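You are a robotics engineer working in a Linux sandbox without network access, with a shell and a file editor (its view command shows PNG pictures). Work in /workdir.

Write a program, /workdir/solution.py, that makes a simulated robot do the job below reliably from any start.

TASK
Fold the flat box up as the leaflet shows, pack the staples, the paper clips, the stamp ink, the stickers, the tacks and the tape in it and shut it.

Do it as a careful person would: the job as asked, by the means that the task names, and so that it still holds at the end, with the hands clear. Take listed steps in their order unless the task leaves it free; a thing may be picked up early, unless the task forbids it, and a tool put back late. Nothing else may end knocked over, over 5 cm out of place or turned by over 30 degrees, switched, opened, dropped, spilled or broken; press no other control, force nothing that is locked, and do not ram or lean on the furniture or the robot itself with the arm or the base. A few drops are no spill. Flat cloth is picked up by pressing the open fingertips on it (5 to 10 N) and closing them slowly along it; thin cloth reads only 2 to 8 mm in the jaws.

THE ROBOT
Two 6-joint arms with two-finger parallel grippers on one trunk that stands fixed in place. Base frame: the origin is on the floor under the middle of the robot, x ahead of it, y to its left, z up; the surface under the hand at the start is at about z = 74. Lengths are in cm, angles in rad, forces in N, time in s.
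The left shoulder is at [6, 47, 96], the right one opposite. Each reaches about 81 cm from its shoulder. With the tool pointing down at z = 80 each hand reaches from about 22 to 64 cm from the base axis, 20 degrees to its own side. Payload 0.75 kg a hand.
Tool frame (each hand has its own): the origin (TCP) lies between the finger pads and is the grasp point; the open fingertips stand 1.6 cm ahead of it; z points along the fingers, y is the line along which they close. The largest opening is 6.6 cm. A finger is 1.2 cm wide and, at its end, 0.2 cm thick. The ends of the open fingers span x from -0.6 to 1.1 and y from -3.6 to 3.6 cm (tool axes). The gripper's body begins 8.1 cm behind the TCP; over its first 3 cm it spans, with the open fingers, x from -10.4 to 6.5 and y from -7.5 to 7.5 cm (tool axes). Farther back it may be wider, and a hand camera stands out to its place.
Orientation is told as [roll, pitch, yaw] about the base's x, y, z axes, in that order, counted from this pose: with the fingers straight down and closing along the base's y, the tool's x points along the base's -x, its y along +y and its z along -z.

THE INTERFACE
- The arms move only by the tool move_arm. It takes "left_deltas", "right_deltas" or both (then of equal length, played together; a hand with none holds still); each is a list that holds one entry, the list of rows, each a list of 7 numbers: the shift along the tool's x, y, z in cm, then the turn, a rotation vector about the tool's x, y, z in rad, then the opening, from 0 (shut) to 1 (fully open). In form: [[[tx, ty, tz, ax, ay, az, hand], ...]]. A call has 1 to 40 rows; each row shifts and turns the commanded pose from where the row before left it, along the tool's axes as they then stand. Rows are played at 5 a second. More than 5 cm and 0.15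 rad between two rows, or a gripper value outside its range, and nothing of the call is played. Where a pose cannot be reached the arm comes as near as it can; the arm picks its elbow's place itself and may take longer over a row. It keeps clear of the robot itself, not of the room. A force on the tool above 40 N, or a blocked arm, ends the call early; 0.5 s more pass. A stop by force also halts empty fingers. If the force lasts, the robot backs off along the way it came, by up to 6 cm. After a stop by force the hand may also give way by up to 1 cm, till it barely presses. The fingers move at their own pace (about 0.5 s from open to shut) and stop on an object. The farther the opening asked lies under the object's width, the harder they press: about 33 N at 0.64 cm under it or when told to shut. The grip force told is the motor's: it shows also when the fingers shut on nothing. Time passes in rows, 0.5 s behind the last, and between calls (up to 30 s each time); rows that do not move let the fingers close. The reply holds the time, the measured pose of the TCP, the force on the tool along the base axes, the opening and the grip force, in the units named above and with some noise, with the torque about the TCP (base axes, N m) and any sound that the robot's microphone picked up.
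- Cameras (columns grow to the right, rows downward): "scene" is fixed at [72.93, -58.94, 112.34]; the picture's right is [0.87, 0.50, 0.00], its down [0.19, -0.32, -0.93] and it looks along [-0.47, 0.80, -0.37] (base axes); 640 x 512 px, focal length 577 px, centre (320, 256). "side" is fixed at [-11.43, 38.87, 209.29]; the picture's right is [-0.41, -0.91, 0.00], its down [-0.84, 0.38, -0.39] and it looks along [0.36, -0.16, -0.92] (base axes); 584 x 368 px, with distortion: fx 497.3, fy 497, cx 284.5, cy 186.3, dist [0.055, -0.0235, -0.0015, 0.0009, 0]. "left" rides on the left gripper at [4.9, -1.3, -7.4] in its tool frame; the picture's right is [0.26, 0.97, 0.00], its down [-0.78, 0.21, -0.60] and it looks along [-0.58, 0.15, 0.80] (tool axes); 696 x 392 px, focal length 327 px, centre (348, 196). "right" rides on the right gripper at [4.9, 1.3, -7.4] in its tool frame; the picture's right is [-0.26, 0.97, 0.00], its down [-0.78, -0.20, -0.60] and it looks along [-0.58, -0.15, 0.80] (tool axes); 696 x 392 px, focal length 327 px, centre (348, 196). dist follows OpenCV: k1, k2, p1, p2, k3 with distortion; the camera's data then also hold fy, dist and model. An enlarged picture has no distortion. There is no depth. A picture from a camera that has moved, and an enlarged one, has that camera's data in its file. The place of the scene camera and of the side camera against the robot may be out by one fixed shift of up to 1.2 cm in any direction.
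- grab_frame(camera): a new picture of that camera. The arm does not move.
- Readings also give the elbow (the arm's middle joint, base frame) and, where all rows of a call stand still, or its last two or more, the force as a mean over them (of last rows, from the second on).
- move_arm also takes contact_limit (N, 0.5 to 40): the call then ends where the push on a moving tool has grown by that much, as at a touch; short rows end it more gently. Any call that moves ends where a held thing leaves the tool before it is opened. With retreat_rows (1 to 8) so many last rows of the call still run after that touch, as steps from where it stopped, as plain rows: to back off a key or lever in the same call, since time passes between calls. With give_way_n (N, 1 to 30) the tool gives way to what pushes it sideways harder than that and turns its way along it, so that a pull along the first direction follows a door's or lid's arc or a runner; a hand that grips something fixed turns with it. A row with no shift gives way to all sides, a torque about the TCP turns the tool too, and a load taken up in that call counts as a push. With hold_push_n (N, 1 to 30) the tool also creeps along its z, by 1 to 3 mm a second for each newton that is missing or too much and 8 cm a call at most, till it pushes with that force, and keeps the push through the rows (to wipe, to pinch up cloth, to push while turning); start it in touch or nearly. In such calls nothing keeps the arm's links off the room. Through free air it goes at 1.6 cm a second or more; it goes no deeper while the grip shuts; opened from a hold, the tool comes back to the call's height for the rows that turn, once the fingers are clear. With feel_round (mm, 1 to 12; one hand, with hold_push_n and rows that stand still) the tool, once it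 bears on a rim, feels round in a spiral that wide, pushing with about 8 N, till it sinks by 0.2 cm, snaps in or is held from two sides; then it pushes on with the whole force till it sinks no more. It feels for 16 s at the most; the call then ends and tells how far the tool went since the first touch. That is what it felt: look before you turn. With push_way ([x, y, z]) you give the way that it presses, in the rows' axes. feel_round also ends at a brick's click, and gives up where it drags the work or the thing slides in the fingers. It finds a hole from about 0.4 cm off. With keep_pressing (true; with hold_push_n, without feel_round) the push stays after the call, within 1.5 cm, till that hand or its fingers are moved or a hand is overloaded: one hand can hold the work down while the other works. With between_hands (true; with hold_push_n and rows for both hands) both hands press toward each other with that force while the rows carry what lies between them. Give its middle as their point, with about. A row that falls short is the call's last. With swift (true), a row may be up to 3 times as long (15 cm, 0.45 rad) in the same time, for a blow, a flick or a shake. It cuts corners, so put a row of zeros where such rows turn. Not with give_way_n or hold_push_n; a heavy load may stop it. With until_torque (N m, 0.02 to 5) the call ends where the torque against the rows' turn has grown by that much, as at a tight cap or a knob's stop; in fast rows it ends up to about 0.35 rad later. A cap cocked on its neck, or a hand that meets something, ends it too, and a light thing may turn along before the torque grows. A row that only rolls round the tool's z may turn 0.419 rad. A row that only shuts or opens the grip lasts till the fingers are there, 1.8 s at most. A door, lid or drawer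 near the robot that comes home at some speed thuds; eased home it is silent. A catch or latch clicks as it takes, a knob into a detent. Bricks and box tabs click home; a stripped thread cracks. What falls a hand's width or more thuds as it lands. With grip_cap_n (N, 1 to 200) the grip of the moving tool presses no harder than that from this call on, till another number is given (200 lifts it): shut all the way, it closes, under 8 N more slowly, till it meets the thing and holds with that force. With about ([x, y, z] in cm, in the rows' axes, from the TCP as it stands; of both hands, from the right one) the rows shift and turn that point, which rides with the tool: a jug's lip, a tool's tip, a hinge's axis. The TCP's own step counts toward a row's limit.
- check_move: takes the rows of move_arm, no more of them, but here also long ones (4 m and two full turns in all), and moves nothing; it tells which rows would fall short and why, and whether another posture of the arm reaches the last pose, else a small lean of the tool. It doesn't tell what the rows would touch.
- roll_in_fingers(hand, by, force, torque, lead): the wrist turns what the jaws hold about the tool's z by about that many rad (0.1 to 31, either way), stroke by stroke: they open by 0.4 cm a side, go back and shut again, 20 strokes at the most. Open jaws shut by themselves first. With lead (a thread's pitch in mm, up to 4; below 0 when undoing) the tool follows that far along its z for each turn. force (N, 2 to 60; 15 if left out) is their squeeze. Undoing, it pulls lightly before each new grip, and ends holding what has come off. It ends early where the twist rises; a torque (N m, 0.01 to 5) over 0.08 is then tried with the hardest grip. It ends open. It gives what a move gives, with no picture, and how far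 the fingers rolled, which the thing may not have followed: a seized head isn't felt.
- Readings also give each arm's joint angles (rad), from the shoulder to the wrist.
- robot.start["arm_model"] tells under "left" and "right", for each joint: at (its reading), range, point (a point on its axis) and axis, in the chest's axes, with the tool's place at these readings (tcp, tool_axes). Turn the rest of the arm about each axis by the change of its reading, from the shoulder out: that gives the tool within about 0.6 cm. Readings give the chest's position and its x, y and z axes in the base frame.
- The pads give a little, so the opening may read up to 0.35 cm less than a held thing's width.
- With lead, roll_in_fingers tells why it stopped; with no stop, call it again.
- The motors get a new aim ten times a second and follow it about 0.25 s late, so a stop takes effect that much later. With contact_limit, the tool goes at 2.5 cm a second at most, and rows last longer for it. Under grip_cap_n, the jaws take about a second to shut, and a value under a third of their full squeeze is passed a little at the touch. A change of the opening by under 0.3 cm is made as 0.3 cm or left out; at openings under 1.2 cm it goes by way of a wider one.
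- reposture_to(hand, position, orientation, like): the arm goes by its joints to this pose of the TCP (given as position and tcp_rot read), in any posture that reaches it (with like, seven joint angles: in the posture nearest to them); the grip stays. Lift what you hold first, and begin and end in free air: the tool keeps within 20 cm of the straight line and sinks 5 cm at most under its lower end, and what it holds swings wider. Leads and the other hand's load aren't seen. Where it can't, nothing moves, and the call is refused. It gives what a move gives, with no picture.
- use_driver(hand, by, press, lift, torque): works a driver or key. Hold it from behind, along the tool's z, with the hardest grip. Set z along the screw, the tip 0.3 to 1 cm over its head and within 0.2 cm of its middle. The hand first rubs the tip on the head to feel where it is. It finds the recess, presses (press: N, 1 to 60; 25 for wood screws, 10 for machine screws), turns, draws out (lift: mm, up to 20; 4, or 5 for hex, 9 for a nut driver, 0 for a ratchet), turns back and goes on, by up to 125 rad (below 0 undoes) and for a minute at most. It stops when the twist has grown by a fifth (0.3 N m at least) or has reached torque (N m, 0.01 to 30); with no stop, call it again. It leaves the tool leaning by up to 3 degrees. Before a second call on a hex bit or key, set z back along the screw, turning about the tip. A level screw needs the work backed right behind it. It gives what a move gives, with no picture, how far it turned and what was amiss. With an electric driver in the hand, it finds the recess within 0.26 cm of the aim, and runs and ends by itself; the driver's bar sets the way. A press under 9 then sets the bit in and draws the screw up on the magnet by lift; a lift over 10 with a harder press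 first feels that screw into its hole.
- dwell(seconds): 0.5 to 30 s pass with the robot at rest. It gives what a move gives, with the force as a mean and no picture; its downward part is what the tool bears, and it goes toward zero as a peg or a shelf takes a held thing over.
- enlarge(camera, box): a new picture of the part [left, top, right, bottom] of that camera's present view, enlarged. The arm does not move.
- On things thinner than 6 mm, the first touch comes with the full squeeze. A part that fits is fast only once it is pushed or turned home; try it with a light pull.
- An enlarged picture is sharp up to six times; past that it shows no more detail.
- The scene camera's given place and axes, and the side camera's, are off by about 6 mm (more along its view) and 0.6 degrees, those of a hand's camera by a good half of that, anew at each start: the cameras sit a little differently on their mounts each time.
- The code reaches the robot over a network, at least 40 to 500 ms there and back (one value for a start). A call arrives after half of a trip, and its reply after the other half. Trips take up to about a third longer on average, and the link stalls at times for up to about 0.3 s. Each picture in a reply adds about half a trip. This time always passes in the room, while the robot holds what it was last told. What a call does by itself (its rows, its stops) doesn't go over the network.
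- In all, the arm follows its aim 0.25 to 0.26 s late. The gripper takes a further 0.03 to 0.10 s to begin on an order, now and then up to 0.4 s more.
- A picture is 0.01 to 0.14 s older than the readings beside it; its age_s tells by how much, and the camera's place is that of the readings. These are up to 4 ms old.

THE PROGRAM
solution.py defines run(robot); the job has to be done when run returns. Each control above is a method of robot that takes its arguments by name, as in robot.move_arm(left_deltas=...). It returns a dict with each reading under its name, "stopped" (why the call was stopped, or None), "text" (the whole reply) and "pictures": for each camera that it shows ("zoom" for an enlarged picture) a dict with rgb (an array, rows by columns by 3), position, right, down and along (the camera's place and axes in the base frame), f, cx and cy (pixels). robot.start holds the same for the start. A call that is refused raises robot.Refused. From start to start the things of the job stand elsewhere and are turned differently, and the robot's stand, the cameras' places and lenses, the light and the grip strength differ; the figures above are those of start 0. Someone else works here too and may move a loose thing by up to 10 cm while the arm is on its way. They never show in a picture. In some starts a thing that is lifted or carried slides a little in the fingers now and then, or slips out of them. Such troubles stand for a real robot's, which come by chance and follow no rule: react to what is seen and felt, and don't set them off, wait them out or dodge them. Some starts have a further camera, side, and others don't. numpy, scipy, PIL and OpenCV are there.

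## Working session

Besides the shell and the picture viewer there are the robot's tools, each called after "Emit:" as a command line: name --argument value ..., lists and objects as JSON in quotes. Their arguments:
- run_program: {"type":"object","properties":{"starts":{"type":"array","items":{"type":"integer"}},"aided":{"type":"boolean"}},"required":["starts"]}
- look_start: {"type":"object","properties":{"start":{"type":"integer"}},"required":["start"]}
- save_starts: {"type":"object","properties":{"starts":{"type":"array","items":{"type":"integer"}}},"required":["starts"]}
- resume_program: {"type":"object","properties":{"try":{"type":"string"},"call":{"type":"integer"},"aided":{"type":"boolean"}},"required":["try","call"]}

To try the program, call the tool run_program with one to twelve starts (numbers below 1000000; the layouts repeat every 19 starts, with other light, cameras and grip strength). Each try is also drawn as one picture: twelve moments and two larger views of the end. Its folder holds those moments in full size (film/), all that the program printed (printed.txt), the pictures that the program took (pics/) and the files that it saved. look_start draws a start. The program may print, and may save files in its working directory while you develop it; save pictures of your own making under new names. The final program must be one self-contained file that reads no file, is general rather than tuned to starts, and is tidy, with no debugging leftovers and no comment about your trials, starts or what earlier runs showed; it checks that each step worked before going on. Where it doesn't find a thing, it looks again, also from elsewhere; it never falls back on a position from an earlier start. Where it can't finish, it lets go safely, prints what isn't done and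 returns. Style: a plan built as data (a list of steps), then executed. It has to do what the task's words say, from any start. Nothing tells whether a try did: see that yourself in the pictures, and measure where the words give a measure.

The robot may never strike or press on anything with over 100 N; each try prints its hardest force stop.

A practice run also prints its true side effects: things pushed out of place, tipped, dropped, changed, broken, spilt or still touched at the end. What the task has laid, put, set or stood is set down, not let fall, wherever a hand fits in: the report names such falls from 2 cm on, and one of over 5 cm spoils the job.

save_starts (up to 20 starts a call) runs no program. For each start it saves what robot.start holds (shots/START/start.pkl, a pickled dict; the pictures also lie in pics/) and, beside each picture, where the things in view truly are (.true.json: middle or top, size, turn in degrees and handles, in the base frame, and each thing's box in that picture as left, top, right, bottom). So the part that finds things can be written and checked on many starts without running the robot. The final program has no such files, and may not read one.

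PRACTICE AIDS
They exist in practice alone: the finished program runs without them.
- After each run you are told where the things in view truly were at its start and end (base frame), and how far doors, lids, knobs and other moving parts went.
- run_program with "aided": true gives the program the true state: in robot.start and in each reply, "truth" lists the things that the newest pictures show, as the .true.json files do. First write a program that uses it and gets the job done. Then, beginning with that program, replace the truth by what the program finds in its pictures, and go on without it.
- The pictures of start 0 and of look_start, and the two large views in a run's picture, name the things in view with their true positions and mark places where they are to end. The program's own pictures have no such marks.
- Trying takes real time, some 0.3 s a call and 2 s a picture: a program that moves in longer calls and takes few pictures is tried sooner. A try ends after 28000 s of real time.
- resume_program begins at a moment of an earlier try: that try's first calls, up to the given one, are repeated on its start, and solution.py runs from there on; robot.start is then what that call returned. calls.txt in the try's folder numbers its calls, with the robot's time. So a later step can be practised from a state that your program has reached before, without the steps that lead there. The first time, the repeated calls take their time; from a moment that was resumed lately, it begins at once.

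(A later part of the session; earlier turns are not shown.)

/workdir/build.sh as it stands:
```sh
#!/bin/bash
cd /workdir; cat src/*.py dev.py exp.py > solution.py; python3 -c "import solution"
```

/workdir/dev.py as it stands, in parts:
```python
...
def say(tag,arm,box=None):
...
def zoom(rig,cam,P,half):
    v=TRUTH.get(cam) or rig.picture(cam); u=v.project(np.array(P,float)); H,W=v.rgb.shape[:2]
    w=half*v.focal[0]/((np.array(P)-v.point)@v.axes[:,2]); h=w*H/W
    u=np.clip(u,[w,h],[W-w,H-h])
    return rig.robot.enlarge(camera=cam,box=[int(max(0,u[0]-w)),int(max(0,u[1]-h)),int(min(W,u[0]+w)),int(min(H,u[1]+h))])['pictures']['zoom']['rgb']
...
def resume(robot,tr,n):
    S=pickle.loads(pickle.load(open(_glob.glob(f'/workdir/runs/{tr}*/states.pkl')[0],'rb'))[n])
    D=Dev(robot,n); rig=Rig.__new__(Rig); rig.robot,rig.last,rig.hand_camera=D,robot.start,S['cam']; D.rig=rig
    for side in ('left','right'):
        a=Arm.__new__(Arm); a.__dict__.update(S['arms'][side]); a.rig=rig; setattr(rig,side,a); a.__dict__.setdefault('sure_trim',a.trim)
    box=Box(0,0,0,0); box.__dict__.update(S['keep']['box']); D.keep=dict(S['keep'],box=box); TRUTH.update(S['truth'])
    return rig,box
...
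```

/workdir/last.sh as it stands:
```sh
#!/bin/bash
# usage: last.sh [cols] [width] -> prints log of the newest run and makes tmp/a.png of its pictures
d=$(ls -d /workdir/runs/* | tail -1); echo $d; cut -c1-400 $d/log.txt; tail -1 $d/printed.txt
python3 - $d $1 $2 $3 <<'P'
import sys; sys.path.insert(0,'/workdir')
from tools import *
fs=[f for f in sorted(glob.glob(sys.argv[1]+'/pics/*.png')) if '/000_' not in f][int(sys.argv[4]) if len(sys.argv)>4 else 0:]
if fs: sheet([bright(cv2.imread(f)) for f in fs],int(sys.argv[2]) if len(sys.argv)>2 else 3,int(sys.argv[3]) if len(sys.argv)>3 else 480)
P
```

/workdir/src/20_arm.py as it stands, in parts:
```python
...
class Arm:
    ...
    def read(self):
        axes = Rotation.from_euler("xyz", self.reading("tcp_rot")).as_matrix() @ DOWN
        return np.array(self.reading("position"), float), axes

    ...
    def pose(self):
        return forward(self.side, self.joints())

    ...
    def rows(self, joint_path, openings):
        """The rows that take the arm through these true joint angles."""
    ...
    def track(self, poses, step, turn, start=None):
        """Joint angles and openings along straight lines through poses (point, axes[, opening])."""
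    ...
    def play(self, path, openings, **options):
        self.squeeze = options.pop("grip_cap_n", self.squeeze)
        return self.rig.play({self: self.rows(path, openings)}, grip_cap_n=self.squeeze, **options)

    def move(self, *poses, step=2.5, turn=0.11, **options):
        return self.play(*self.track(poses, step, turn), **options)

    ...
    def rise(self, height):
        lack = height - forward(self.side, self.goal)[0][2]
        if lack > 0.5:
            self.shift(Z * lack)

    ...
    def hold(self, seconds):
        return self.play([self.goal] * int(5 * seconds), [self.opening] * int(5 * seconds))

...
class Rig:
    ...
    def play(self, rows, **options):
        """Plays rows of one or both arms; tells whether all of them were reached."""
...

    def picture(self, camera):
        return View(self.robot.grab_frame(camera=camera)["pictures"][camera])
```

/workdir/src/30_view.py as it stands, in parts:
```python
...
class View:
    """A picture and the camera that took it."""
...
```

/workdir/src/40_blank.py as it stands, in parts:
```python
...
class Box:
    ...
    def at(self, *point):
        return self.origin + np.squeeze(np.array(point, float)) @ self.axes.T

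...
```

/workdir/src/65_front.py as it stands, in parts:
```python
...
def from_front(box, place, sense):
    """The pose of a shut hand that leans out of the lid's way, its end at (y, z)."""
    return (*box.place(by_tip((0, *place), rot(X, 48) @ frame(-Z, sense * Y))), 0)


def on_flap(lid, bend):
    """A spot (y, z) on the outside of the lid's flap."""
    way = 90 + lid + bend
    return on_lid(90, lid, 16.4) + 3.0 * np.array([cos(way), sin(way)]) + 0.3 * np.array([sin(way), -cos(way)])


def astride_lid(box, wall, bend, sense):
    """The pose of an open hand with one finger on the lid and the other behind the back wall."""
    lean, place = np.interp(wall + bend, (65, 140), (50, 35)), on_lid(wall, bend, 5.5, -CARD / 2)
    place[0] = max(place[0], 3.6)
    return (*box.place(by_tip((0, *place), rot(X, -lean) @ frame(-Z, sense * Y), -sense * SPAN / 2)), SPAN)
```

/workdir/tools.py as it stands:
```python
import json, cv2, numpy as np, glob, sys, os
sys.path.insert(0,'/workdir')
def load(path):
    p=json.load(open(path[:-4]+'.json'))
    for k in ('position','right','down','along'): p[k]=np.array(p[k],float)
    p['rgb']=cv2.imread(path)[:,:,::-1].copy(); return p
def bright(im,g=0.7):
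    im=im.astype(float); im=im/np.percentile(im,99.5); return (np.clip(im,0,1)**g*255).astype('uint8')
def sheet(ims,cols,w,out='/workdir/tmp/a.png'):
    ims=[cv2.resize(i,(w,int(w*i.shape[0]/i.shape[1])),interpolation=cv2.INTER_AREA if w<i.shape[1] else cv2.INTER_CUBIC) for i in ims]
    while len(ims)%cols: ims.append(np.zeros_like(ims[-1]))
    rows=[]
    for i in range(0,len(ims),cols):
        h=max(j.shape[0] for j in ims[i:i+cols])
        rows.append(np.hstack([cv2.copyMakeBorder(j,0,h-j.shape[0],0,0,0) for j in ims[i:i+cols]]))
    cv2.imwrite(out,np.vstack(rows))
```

Emit:
resume_program --try "083_start11" --call 483 --aided true

```text
start 11: the program ran to its end; ended at 1055 s after 60 calls; force stops 0; side effects: flat box lid is still touched; picture: runs/085_start11/film.png
truly, at the start (base frame, cm): flat box middle [42.7, 23.6, 74.1], turned -3.0 degrees; staples middle [33.3, -20.1, 75.3], turned -22.0 degrees; flat box inside top [42.7, 23.8, 74.3], turned -3.0 degrees; paper clips middle [41.3, -23.9, 75.4], turned -29.0 degrees; stamp ink middle [36.6, -13.1, 75.7], turned -23.0 degrees; stickers middle [44.6, -16.8, 75.3], turned -27.0 degrees; tacks middle [39.9, -6.0, 75.4], turned -20.0 degrees; tape middle [47.9, -9.7, 75.3], turned -28.0 degrees; grey goods tray middle [40.6, -14.9, 74.6], turned -25.0 degrees; flat box left front ear middle [29.3, 13.0, 74.1], turned to -0.0 degrees (shut 90.0, open 0.0); flat box inner wall middle [41.8, 6.4, 74.1], turned to -0.0 degrees (shut 90.0, open 0.0); flat box wall top middle [41.9, 9.3, 74.1], turned to -0.0 degrees (shut 90.0, open 0.0); flat box front wall middle [42.1, 12.3, 74.1], turned to -0.0 degrees (shut 90.0, open 0.0); flat box left side middle [29.9,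 24.3, 74.1], turned to 0.0 degrees (shut 90.0, open 0.0); flat box right front ear middle [54.9, 11.7, 74.1], turned to -0.0 degrees (shut 90.0, open 0.0); flat box left back ear middle [30.5, 35.5, 74.1], turned to 0.0 degrees (shut 90.0, open 0.0)
truly, at the end (base frame, cm): flat box middle [38.2, 16.5, 74.1], turned -9.0 degrees; staples middle [43.1, 12.8, 75.2], turned -9.0 degrees; flat box inside top [38.3, 16.7, 74.3], turned -9.0 degrees; paper clips middle [32.7, 14.9, 75.3], turned -9.0 degrees; stamp ink middle [39.0, 19.8, 75.6], turned -10.0 degrees; stickers middle [44.3, 18.4, 75.2], turned -9.0 degrees; tacks middle [39.9, -6.0, 75.4], turned -20.0 degrees; tape middle [47.9, -9.7, 75.3], turned -28.0 degrees; flat box lid middle [39.3, 23.6, 86.0], turned to 55.6 degrees (shut 90.0, open 0.0); flat box wall top middle [36.9, 8.3, 79.5], turned to 80.9 degrees (shut 90.0, open 0.0); flat box front wall middle [36.9, 7.9, 76.8], turned to 89.5 degrees (shut 90.0, open 0.0); flat box inner wall middle [37.0, 8.6, 77.0], turned to 98.2 degrees (shut 90.0, open 0.0); flat box lid flap middle [38.4, 17.6, 93.6], turned to 51.7 degrees (shut 90.0, open 0.0); flat box left lid wing middle [29.6, 23.2, 85.4], turned to 95.1 degrees (shut 90.0, open 0.0); flat box right lid wing middle [48.4, 20.2, 85.4], turned to 96.6 degrees (shut 90.0, open 0.0); flat box back wall middle [39.8, 26.3, 76.5], turned to 62.8 degrees (shut 90.0, open 0.0)
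truly, parts that move: flat box left front ear turns from 90 (shut) to 0 (open) degrees: -0 at the start, -0 to -0 on the way, -0 at the end; flat box inner wall turns from 90 (shut) to 0 (open) degrees: -0 at the start, -0 to 99.5 on the way, 98.2 at the end; flat box wall top turns from 90 (shut) to 0 (open) degrees: -0 at the start, -0 to 80.9 on the way, 80.9 at the end; flat box front wall turns from 90 (shut) to 0 (open) degrees: -0 at the start, -0 to 89.6 on the way, 89.5 at the end; flat box left side turns from 90 (shut) to 0 (open) degrees: 0 at the start, 0 to 90.1 on the way, 90 at the end; flat box right front ear turns from 90 (shut) to 0 (open) degrees: -0 at the start, -0 to -0 on the way, -0 at the end; flat box left back ear turns from 90 (shut) to 0 (open) degrees: 0 at the start, 0 to 90.1 on the way, 89.4 at the end; flat box right side turns from 90 (shut) to 0 (open) degrees: 89.1 at the start, 89 to 89.1 on the way, 89 at the end
```

```bash
cd /workdir; ./last.sh 3 480 1 | cut -c1-330
```

```text
/workdir/runs/085_start11
[38.34 17.54 74.14] -7.38330521610592 {'front wall': 89.6, 'wall top': 79.6, 'inner wall': 99.5, 'back wall': 0.0, 'lid': -0.0, 'lid flap': 63.7, 'left side': 89.2, 'left lid wing': 95.4, 'left front ear': 89.6, 'left back ear': 84.8, 'right side': 89.1, 'right lid wing': 97.2, 'right front ear': 87.1, 'right back ear': 83.9}
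#486 == held t=947 r tip=[-10.23  -2.79   4.24] miss=[0.  0.2 0.4] F=[-1 -4  4] o=0.18/33 box=38.4,17.6,-8,0 LS=90 RS=89 RBE=84 IW=98 WT=81 FW=90 LBE=85 RW=97
#490 wing t=955 l tip=[ 9.62 25.17  2.57] miss=[0.2 0.1 0. ] F=[1 2 3] o=0.18/33 box=38.4,17.7,-8,0 FLAP=64
#492 held t=964 l tip=[ 9.81 12.57 16.37] miss=[0.5 0.5 0. ] F=[-1  4  1] o=0.18/33 box=38.5,17.5,-9,0 RW=96 LID=8 LBE=88 RBE=88
#495 == off t=969 l tip=[ 9.   20.65 16.45] miss=[0.3 0.  0.2] F=[ 1  1 -1] o=3.48/0 box=38.4,17.7,-8,0 RW=97 LBE=86 LID=-1 BW=24
#498 A t=982 l tip=[ 2.36  1.81 17.19] miss=[0.4 0.3 0. ] F=[-2  2  0] o=0.00/26 box=38.4,17.7,-8,0 LID=32 LW=95 LBE=90
#503 == stands t=992 l tip=[ 2.05 26.04 18.69] miss=[ 0.1  0.4 -0.1] F=[ 0  1 -2] o=0.00/25 box=38.4,17.7,-8,0 LBE=87 LID=14
#507 == let go t=996 r tip=[-10.08  -7.81   8.62] miss=[ 0.1  0.1 -0.1] F=[ 1  2 -2] o=3.48/0 box=38.3,17.5,-7,0 
#513 brace t=1006 r tip=[-0.02 -9.2   3.48] miss=[-0.  -0.1 -0. ] F=[-2 -3  1] o=0.00/26 box=38.3,17.5,-7,0 
#519 behind t=1016 l tip=[-0.06 27.52  5.3 ] miss=[-0.   0.1 -0. ] F=[ 0  1 -2] o=6.55/0 box=38.3,17.5,-7,0 
#520 == astride t=1020 l tip=[0.03 6.91 5.76] miss=[ 0.1  0.6 -0.1] F=[-1  3  3] o=6.55/0 box=38.4,17.3,-8,0 BW=90 LID=65 RBE=90 LBE=90
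#526 ready t=1026 r tip=[-0.01 -9.45 11.55] miss=[-0.   0.1  0.2] F=[ 0 -2 -1] o=0.00/26 box=38.4,17.1,-8,0 
#527 68 60 t=1027 r tip=[ 0.01 -9.14 10.02] miss=[ 0.  -0.  -0.1] F=[-3 -4  2] o=0.00/26 box=38.4,17.1,-8,0 FLAP=69
#528 68 75 t=1028 r tip=[-0.1  -8.66  9.59] miss=[-0.1 -0.   0.1] F=[-3 -3  2] o=0.00/26 box=38.4,17.1,-8,0 FLAP=80 LID=67
#529 69 90 t=1029 r tip=[-0.02 -8.07  8.84] miss=[-0.  -0.   0.1] F=[-3 -4  1] o=0.00/26 box=38.4,17.1,-8,0 FLAP=88 BW=87 LID=72
#530 70 104 t=1030 r tip=[ 0.36 -7.59  8.24] miss=[ 0.3 -0.3  0. ] F=[-2 -5  2] o=0.00/26 box=38.4,17.1,-8,0 FLAP=96 BW=86 LID=74
#531 74 104 t=1032 r tip=[ 0.3  -7.73  7.04] miss=[ 0.3 -0.2 -0. ] F=[ 0 -1  0] o=0.00/26 box=38.4,17.1,-8,0 FLAP=97
#532 78 104 t=1034 r tip=[ 0.32 -7.7   6.17] miss=[ 0.3 -0.2  0.2] F=[1 0 2] o=0.00/26 box=38.4,17.1,-8,0 FLAP=90
#535 L t=1036 l tip=[0.04 5.92 5.62] miss=[-0.  -0.4  0.9] F=[-6  5 18] o=6.59/2 box=38.4,17.1,-8,0 FLAP=95 BW=90 LID=70
#536 R off t=1037 r tip=[ -0.09 -11.93   8.77] miss=[-0.1  0.1 -0.2] F=[ 1  1 -3] o=0.00/26 box=38.3,16.6,-9,0 FLAP=31 BW=86 LID=79
#537 home t=1039 l tip=[-0.01  5.7   4.13] miss=[-0.1 -0.6  0.6] F=[-4  0 12] o=6.59/2 box=38.3,16.6,-9,0 BW=89 FLAP=41 LID=87
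#540 == up t=1045 l tip=[-0.3   7.31 13.48] miss=[-0.3  0.1 -0.2] F=[ 0  0 -1] o=6.55/0 box=38.2,16.5,-9,0 LID=56 FLAP=52 BW=63
#541 == later t=1054 l tip=[-0.18  7.39 13.62] miss=[-0.1  0.2 -0.1] F=[1 1 0] o=6.55/0 box=38.2,16.5,-9,0 
```

View /workdir/tmp/a.png

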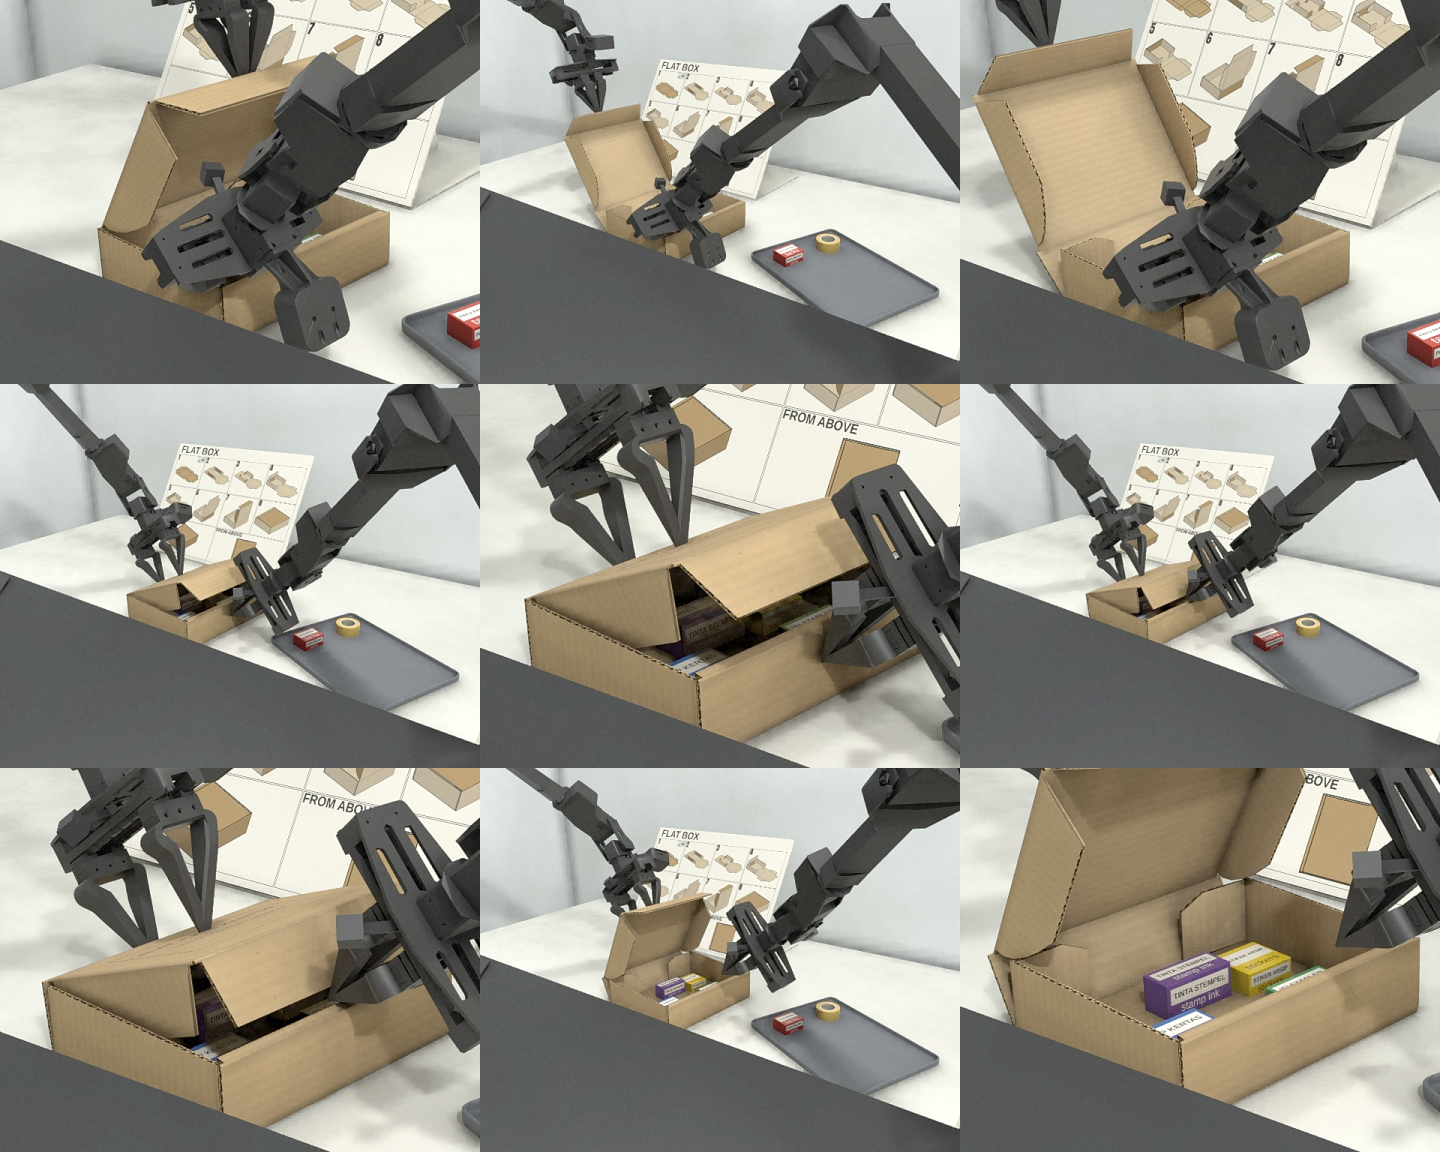

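```bash
cd /workdir; python3 - <<'E'
p='src/20_arm.py'; s=open(p).read()
s=s.replace("""    def picture(self, camera):
        return View(""","""    def together(self, left, right):
        \"\"\"Takes both hands in step through as many closely set poses.\"\"\"
        return self.play({arm: arm.rows(*arm.track(poses, 4.0, 0.14)) for arm, poses in ((self.left, left), (self.right, right))})

    def picture(self, camera):
        return View(""")
open(p,'w').write(s)
E
cat > exp.py <<'E'
def run(robot):
    rig,box=resume(robot,'085',526); L,R=rig.left,rig.right; z0=box.origin[2]
    rs=1 if R.pose()[1][1,1]>0 else -1; ls=1 if L.pose()[1][1,1]>0 else -1
    R.move(*[from_front(box,on_flap(68,b),rs) for b in (60,75,90,102,113)],step=0.5); say('in',R,box)
    for A in ((68,73),(73,77),(77,81)):
        a=np.linspace(*A,5)[1:]
        rig.together([astride_lid(box,90,k+1,ls) for k in a],[from_front(box,np.maximum(on_flap(k,113),[-9,6.4]).clip(None,[-6.9,99]),rs) for k in a]); say(f'{A}',R,box)
    zoom(rig,'scene',box.at(0,0,6),16)
    R.move(from_front(box,(-12,9),rs)); say('R off',R,box)
    L.move(astride_lid(box,90,95,ls),step=0.4); say('home',L,box); L.hold(3)
    L.move(astride_lid(box,90,50,ls)); L.rise(z0+15); say('== up',L,box); L.hold(20); say('== later',L,box)
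    zoom(rig,'scene',box.at(0,0,4),16)
E
./build.sh
```

```text
(no output)
```

Emit:
resume_program --try "085_start11" --call 526 --aided true

```text
start 11: the program ran to its end; ended at 1067 s after 16 calls; force stops 0; side effects: none; picture: runs/086_start11/film.png
truly, at the start (base frame, cm): flat box middle [42.7, 23.6, 74.1], turned -3.0 degrees; staples middle [33.3, -20.1, 75.3], turned -22.0 degrees; flat box inside top [42.7, 23.8, 74.3], turned -3.0 degrees; paper clips middle [41.3, -23.9, 75.4], turned -29.0 degrees; stamp ink middle [36.6, -13.1, 75.7], turned -23.0 degrees; stickers middle [44.6, -16.8, 75.3], turned -27.0 degrees; tacks middle [39.9, -6.0, 75.4], turned -20.0 degrees; tape middle [47.9, -9.7, 75.3], turned -28.0 degrees; grey goods tray middle [40.6, -14.9, 74.6], turned -25.0 degrees; flat box left front ear middle [29.3, 13.0, 74.1], turned to -0.0 degrees (shut 90.0, open 0.0); flat box inner wall middle [41.8, 6.4, 74.1], turned to -0.0 degrees (shut 90.0, open 0.0); flat box wall top middle [41.9, 9.3, 74.1], turned to -0.0 degrees (shut 90.0, open 0.0); flat box front wall middle [42.1, 12.3, 74.1], turned to -0.0 degrees (shut 90.0, open 0.0); flat box left side middle [29.9, 24.3, 74.1], turned to 0.0 degrees (shut 90.0, open 0.0); flat box right front ear middle [54.9, 11.7, 74.1], turned to -0.0 degrees (shut 90.0, open 0.0); flat box left back ear middle [30.5, 35.5, 74.1], turned to 0.0 degrees (shut 90.0, open 0.0)
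truly, at the end (base frame, cm): flat box middle [38.4, 17.3, 74.1], turned -8.0 degrees; staples middle [43.4, 13.6, 75.2], turned -8.0 degrees; paper clips middle [32.9, 15.6, 75.3], turned -8.0 degrees; stamp ink middle [39.1, 20.6, 75.6], turned -9.0 degrees; stickers middle [44.4, 19.3, 75.2], turned -8.0 degrees; tacks middle [39.9, -6.0, 75.4], turned -20.0 degrees; tape middle [47.9, -9.7, 75.3], turned -28.0 degrees; flat box wall top middle [37.3, 9.0, 79.5], turned to 80.9 degrees (shut 90.0, open 0.0); flat box front wall middle [37.2, 8.7, 76.8], turned to 89.5 degrees (shut 90.0, open 0.0); flat box inner wall middle [37.3, 9.4, 77.0], turned to 98.2 degrees (shut 90.0, open 0.0); flat box lid flap middle [37.4, 9.9, 76.6], turned to 85.3 degrees (shut 90.0, open 0.0); flat box back wall middle [39.6, 26.0, 76.8], turned to 87.8 degrees (shut 90.0, open 0.0); flat box lid middle [38.5, 18.0, 79.1], turned to 94.5 degrees (shut 90.0, open 0.0); flat box right back ear middle [46.7, 24.6, 76.8], turned to 89.7 degrees (shut 90.0, open 0.0); flat box right lid wing middle [47.8, 16.5, 77.1], turned to 96.3 degrees (shut 90.0, open 0.0); flat box left lid wing middle [29.0, 19.1, 77.1], turned to 95.0 degrees (shut 90.0, open 0.0)
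truly, parts that move: flat box left front ear turns from 90 (shut) to 0 (open) degrees: -0 at the start, -0 to -0 on the way, -0 at the end; flat box inner wall turns from 90 (shut) to 0 (open) degrees: -0 at the start, -0 to 99.5 on the way, 98.2 at the end; flat box wall top turns from 90 (shut) to 0 (open) degrees: -0 at the start, -0 to 80.9 on the way, 80.9 at the end; flat box front wall turns from 90 (shut) to 0 (open) degrees: -0 at the start, -0 to 89.6 on the way, 89.5 at the end; flat box left side turns from 90 (shut) to 0 (open) degrees: 0 at the start, 0 to 90.1 on the way, 90 at the end; flat box right front ear turns from 90 (shut) to 0 (open) degrees: -0 at the start, -0 to -0 on the way, -0 at the end; flat box left back ear turns from 90 (shut) to 0 (open) degrees: 0 at the start, 0 to 90.1 on the way, 89.4 at the end; flat box right side turns from 90 (shut) to 0 (open) degrees: 89.1 at the start, 89 to 89.1 on the way, 89 at the end
```

```bash
cd /workdir; ./last.sh 3 480 1 | cut -c1-330
```

```text
/workdir/runs/086_start11
#527 in t=1028 r tip=[ 0.45 -7.15  8.58] miss=[ 0.4 -0.4 -0.1] F=[-2 -5  2] o=0.00/25 box=38.4,17.1,-8,0 FLAP=103 WT=81 BW=86 IW=98 LID=73 FW=90 RBE=89 LBE=89 RW=97
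#528 (68, 73) t=1030 r tip=[ 0.43 -7.23  7.3 ] miss=[ 0.4 -0.3 -0. ] F=[ 0 -2  0] o=0.00/26 box=38.4,17.1,-8,0 FLAP=105 LID=77
#529 (73, 77) t=1032 r tip=[ 0.28 -7.34  6.33] miss=[ 0.2 -0.3 -0.1] F=[ 1 -2  2] o=0.00/26 box=38.4,17.2,-8,0 FLAP=104 BW=86 LID=80
#530 (77, 81) t=1033 r tip=[ 0.29 -7.38  6.28] miss=[ 0.2 -0.3 -0.1] F=[-1 -2  0] o=0.00/26 box=38.4,17.3,-8,0 FLAP=101 LID=83
#533 R off t=1036 r tip=[  0.02 -11.79   9.22] miss=[0.  0.2 0.2] F=[ 2  3 -1] o=0.00/27 box=38.4,17.3,-8,0 LID=84 FLAP=92 LW=95
#534 home t=1037 l tip=[-0.04  6.04  3.56] miss=[-0.1 -0.3  0.2] F=[-1  1  6] o=6.59/2 box=38.4,17.3,-8,0 BW=88 LID=94 FLAP=85
#537 == up t=1044 l tip=[-0.33  7.27 13.5 ] miss=[-0.3  0.1 -0.2] F=[ 0  0 -2] o=6.55/0 box=38.4,17.3,-8,0 
#540 == later t=1066 l tip=[-0.09  7.3  13.9 ] miss=[-0.1  0.1  0.2] F=[1 0 0] o=6.55/0 box=38.4,17.3,-8,0 
```

View /workdir/tmp/a.png

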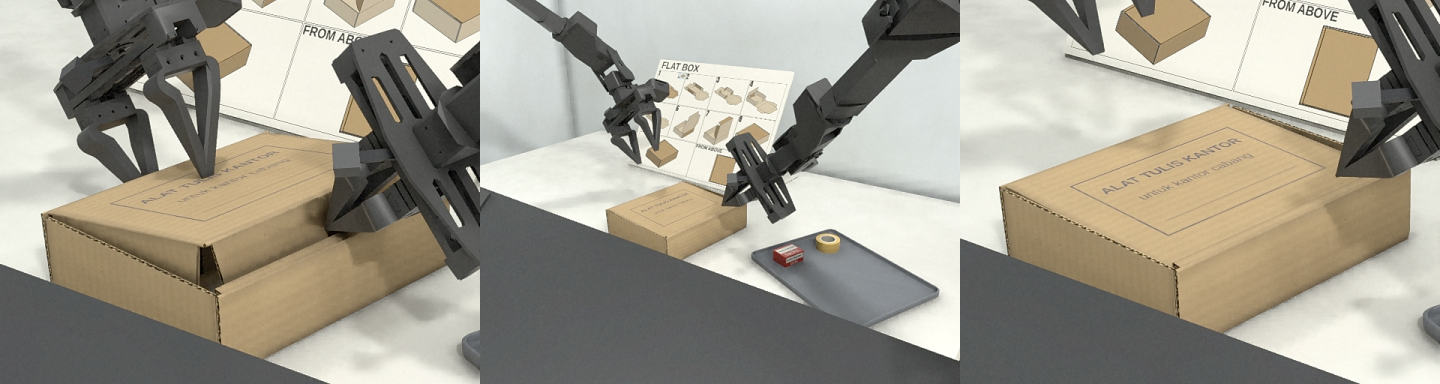

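```bash
cd /workdir; cp -r src src_bak1; cp dev.py src_bak1/; python3 - <<'E'
from tools import *
from solution import *
ims=[]
for s in range(19):
    v=View(load(f'shots/{s}/pics/000_left.png')); r=View(load(f'shots/{s}/pics/000_right.png'))
    out=[]
    for w in (v,r):
        b=w.light>0.6; t=np.percentile(w.warmth[b],20); c=(w.warmth>t+0.08)&(w.light>0.3)
        out.append(f"table {t:.3f}±{np.std(w.warmth[b&(w.warmth<t+0.04)]):.3f} card {np.percentile(w.warmth[c]-t,[10,50,90]).round(3) if c.sum()>500 else ''} l {np.median(w.light[c]) if c.sum()>500 else 0:.2f} p90 {np.percentile(w.rgb.sum(2),90)/3:.0f}")
    print(s,*out,sep=' | ')
    if s in (1,4,7,9,13,17): ims+=[v.rgb[:,:,::-1],r.rgb[:,:,::-1]]
sheet(ims,4,400)
E
```

```text
0 | table -0.006±0.010 card [0.13 0.14 0.14] l 0.65 p90 109 | table -0.011±0.016 card [0.13 0.17 0.2 ] l 0.46 p90 121
1 | table 0.024±0.014 card [0.13 0.14 0.14] l 0.69 p90 122 | table -0.031±0.011 card [0.14 0.19 0.21] l 0.45 p90 113
2 | table -0.007±0.009 card [0.13 0.14 0.15] l 0.63 p90 119 | table -0.011±0.009 card [0.15 0.18 0.2 ] l 0.39 p90 121
3 | table -0.001±0.015 card [0.13 0.14 0.14] l 0.66 p90 115 | table 0.004±0.012 card [0.14 0.19 0.22] l 0.45 p90 117
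4 | table 0.003±0.016 card [0.13 0.14 0.14] l 0.63 p90 119 | table 0.020±0.015 card [0.14 0.18 0.21] l 0.40 p90 123
5 | table -0.009±0.015 card [0.13 0.14 0.14] l 0.66 p90 112 | table -0.024±0.012 card [0.13 0.18 0.21] l 0.42 p90 114
6 | table 0.008±0.010 card [0.13 0.13 0.15] l 0.63 p90 125 | table 0.004±0.013 card [0.14 0.15 0.2 ] l 0.57 p90 113
7 | table -0.012±0.009 card [0.13 0.14 0.14] l 0.58 p90 133 | table -0.016±0.015 card [0.13 0.17 0.2 ] l 0.43 p90 126
8 | table -0.031±0.009 card [0.13 0.14 0.14] l 0.63 p90 122 | table -0.021±0.011 card [0.13 0.18 0.2 ] l 0.40 p90 127
9 | table -0.001±0.013 card [0.12 0.14 0.16] l 0.63 p90 103 | table -0.002±0.013 card [0.14 0.18 0.22] l 0.45 p90 103
10 | table 0.022±0.014 card [0.12 0.13 0.14] l 0.66 p90 117 | table 0.010±0.010 card [0.14 0.17 0.2 ] l 0.40 p90 109
11 | table 0.002±0.011 card [0.13 0.14 0.14] l 0.65 p90 136 | table -0.020±0.012 card [0.13 0.17 0.2 ] l 0.46 p90 141
12 | table 0.010±0.010 card [0.13 0.14 0.14] l 0.63 p90 106 | table 0.009±0.010 card [0.13 0.17 0.21] l 0.43 p90 118
13 | table 0.014±0.007 card [0.13 0.14 0.14] l 0.63 p90 123 | table 0.014±0.010 card [0.17 0.18 0.19] l 0.45 p90 135
14 | table -0.054±0.011 card [0.13 0.14 0.15] l 0.62 p90 115 | table -0.062±0.014 card [0.15 0.19 0.22] l 0.42 p90 103
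15 | table 0.021±0.014 card [0.13 0.14 0.14] l 0.67 p90 144 | table -0.006±0.012 card [0.13 0.16 0.19] l 0.47 p90 156
16 | table 0.003±0.008 card [0.13 0.14 0.15] l 0.64 p90 114 | table 0.007±0.011 card [0.13 0.17 0.2 ] l 0.45 p90 135
17 | table -0.003±0.014 card [0.13 0.14 0.16] l 0.63 p90 114 | table -0.021±0.014 card [0.14 0.19 0.22] l 0.46 p90 107
18 | table 0.015±0.009 card [0.12 0.14 0.15] l 0.65 p90 124 | table -0.003±0.011 card [0.13 0.17 0.19] l 0.43 p90 132
```

View /workdir/tmp/a.png

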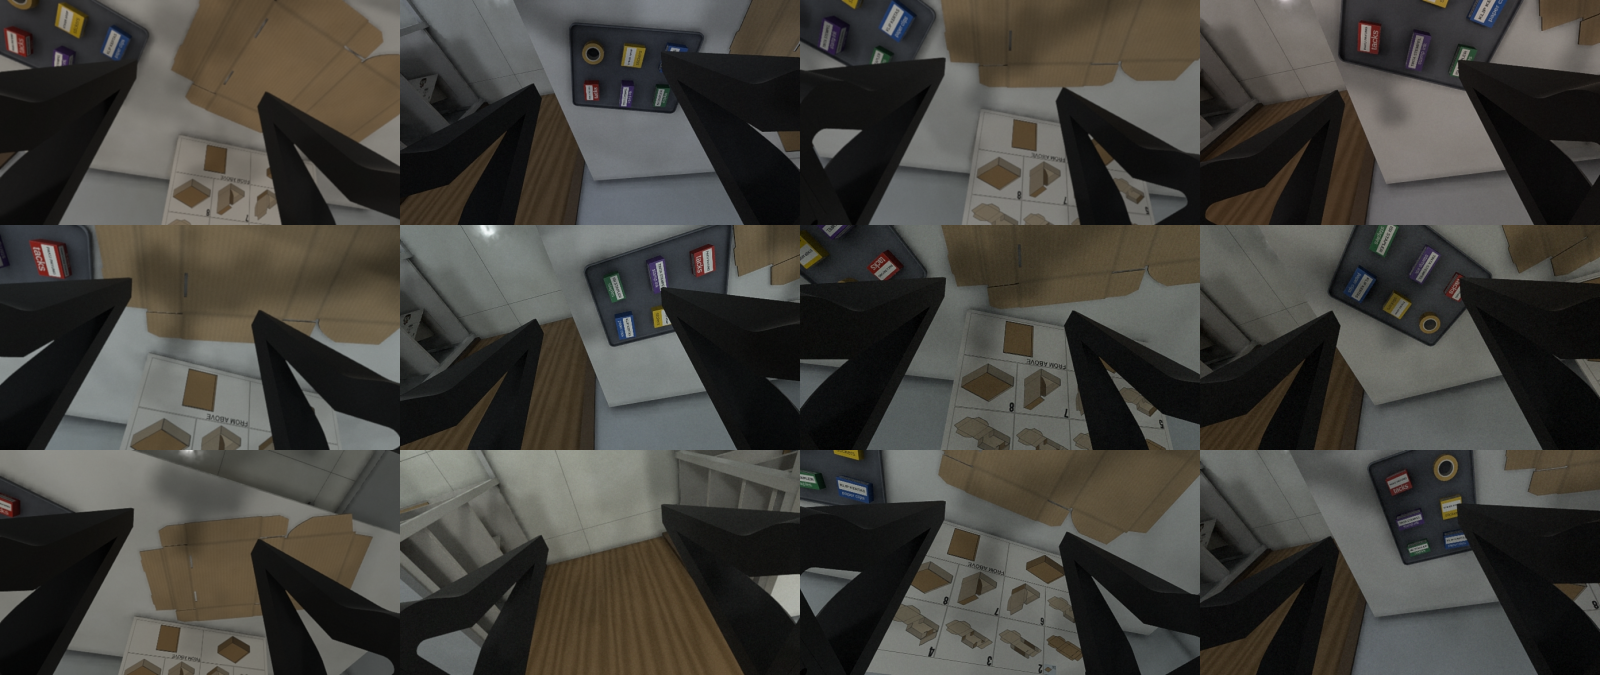

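```bash
cd /workdir; ls; wc -l src/*.py dev.py exp.py tools.py model.py; cat build.sh last.sh; cat src/10_geometry.py
```

```text
build.sh
dev.py
exp.py
exp_fold.py
kit.py
last.sh
model.py
pics
runs
shots
solution.py
src
src_bak1
start0
tmp
tools.py
vis0.py
  128 src/10_geometry.py
  232 src/20_arm.py
   37 src/30_view.py
  127 src/40_blank.py
   42 src/50_survey.py
  179 src/60_folding.py
   80 src/65_front.py
   39 src/70_goods.py
  130 dev.py
   12 exp.py
   16 tools.py
   22 model.py
 1044 total
#!/bin/bash
cd /workdir; cat src/*.py dev.py exp.py > solution.py; python3 -c "import solution"
#!/bin/bash
# usage: last.sh [cols] [width] -> prints log of the newest run and makes tmp/a.png of its pictures
d=$(ls -d /workdir/runs/* | tail -1); echo $d; cut -c1-400 $d/log.txt; tail -1 $d/printed.txt
python3 - $d $1 $2 $3 <<'P'
import sys; sys.path.insert(0,'/workdir')
from tools import *
fs=[f for f in sorted(glob.glob(sys.argv[1]+'/pics/*.png')) if '/000_' not in f][int(sys.argv[4]) if len(sys.argv)>4 else 0:]
if fs: sheet([bright(cv2.imread(f)) for f in fs],int(sys.argv[2]) if len(sys.argv)>2 else 3,int(sys.argv[3]) if len(sys.argv)>3 else 480)
P
from itertools import product

import cv2
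import numpy as np
from scipy import ndimage
from scipy.optimize import least_squares
from scipy.spatial.transform import Rotation

# ---------------------------------------------------------------- geometry

X, Y, Z = np.eye(3)
DOWN = np.diag([-1.0, 1.0, -1.0])


def unit(v):
    v = np.asarray(v, float)
    return v / np.linalg.norm(v)


def spin(vector):
    """Rotation matrix of a rotation vector."""
    x, y, z = vector
    angle = (x * x + y * y + z * z) ** 0.5
    if angle < 1e-9:
        return np.eye(3)
    k = np.array([[0, -z, y], [z, 0, -x], [-y, x, 0]]) / angle
    return np.eye(3) + np.sin(angle) * k + (1 - np.cos(angle)) * k @ k


def rot(axis, degrees):
    return spin(unit(axis) * np.radians(degrees))


def turn_of(matrix):
    return Rotation.from_matrix(matrix).as_rotvec()


def frame(along, across):
    """Tool axes with the fingers pointing along one way and closing across another."""
    z = unit(along)
    y = unit(across - z * np.dot(across, z))
    return np.column_stack([np.cross(y, z), y, z])


# ---------------------------------------------------------------- the arms' kinematics

SHOULDER = {"left": np.array([6.0, 47.0, 96.0]), "right": np.array([6.0, -47.0, 96.0])}
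HANDED = {"left": -1, "right": 1}
UPPER_ARM, FOREARM, HAND, CROOK = 30.594, 30.0, 19.97, 0.1974
LOWEST = np.array([-3.054, -1.815, 0.035, -3.054, -1.833, -3.054])
HIGHEST = np.array([3.054, 1.222, 3.107, 3.054, 2.199, 3.054])
FLANGE = np.array([[0.0, 0.0, 1.0], [0.0, 1.0, 0.0], [-1.0, 0.0, 0.0]])
STIFFNESS = np.array([50.0, 300.0, 170.0, 40.0, 100.0, 10.0])
TIP_X, TIP_Z, SPAN = 0.38, 1.55, 6.6


def links(side, q):
    """Tool point, tool axes, elbow and wrist at the joint angles q."""
    s = HANDED[side]
    axes = spin(Z * s * q[0]) @ spin(Y * q[1])
    elbow = SHOULDER[side] + axes @ [6.0, 0.0, 30.0]
    axes = axes @ spin(Y * (q[2] - np.pi / 2))
    wrist = elbow + axes[:, 0] * FOREARM
    axes = axes @ spin(X * s * q[3]) @ spin(Y * q[4]) @ spin(X * s * q[5]) @ FLANGE
    return wrist + HAND * axes[:, 2], axes, elbow, wrist


def forward(side, q):
    return links(side, q)[:2]


def tip_jacobian(side, q, across):
    """How a finger's end, so far off the tool's middle, moves with each joint."""
    def end(angles):
        point, axes = forward(side, angles)
        return point + axes @ [TIP_X, across, TIP_Z]

    return np.column_stack([(end(q + step) - end(q)) / 1e-4 for step in np.eye(6) * 1e-4])


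def postures(side, point, axes):
    """Both sets of joint angles that give a tool pose; none where it is too far."""
    s = HANDED[side]
    w = point - HAND * axes[:, 2] - SHOULDER[side]
    far = np.linalg.norm(w)
    if not 5 < far < UPPER_ARM + FOREARM - 0.02:
        return []
    waist = np.arctan2(w[1], w[0])
    lift = np.arccos(w[2] / far) - np.arccos((UPPER_ARM ** 2 + far ** 2 - FOREARM ** 2) / (2 * UPPER_ARM * far))
    bend = np.pi - np.arccos((UPPER_ARM ** 2 + FOREARM ** 2 - far ** 2) / (2 * UPPER_ARM * FOREARM))
    m = (spin(Z * waist) @ spin(Y * (lift + bend - np.pi / 2))).T @ axes @ FLANGE.T
    pitch = np.arccos(np.clip(m[0, 0], -1, 1))
    return [np.array([s * waist, lift - CROOK, bend + CROOK, s * np.arctan2(k * m[1, 0], -k * m[2, 0]),
                      k * pitch, s * np.arctan2(k * m[0, 1], k * m[0, 2])]) for k in (1, -1)]


def nearest_posture(side, point, axes, like):
    found = postures(side, point, axes)
    return min(found, key=lambda q: np.abs(q - like).sum()) if found else None


def eased_posture(side, point, axes, like):
    """The posture next to the one before; where the wrist is nearly straight, the hand leans aside rather than whirl."""
    q = nearest_posture(side, point, axes, like)
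    if q is None or abs(q[4]) > 0.2:
        return q

    def misfit(x):
        there, turned = forward(side, x)
        return np.r_[there - point + (turned - axes)[:, 2] * TIP_Z, turn_of(axes.T @ turned) * [30, 1, 10]]

    x, free = like.copy(), np.eye(6)[[0, 1, 2, 4, 5]]
    for _ in range(3):
        now = misfit(x)
        slope = np.column_stack([(misfit(x + 1e-4 * way) - now) / 1e-4 for way in free])
        x -= np.linalg.lstsq(slope, now, rcond=1e-4)[0] @ free
    return x if np.linalg.norm(misfit(x)) < 0.04 else q


def within_limits(q, margin=0.0):
    return q is not None and bool(np.all(q > LOWEST + margin) and np.all(q < HIGHEST - margin))


def by_tip(point, axes, across=0.0):
    """Tool pose that puts the fingers' end, so far off the middle, at a point."""
    return np.asarray(point, float) - axes @ [TIP_X, across, TIP_Z], axes
```

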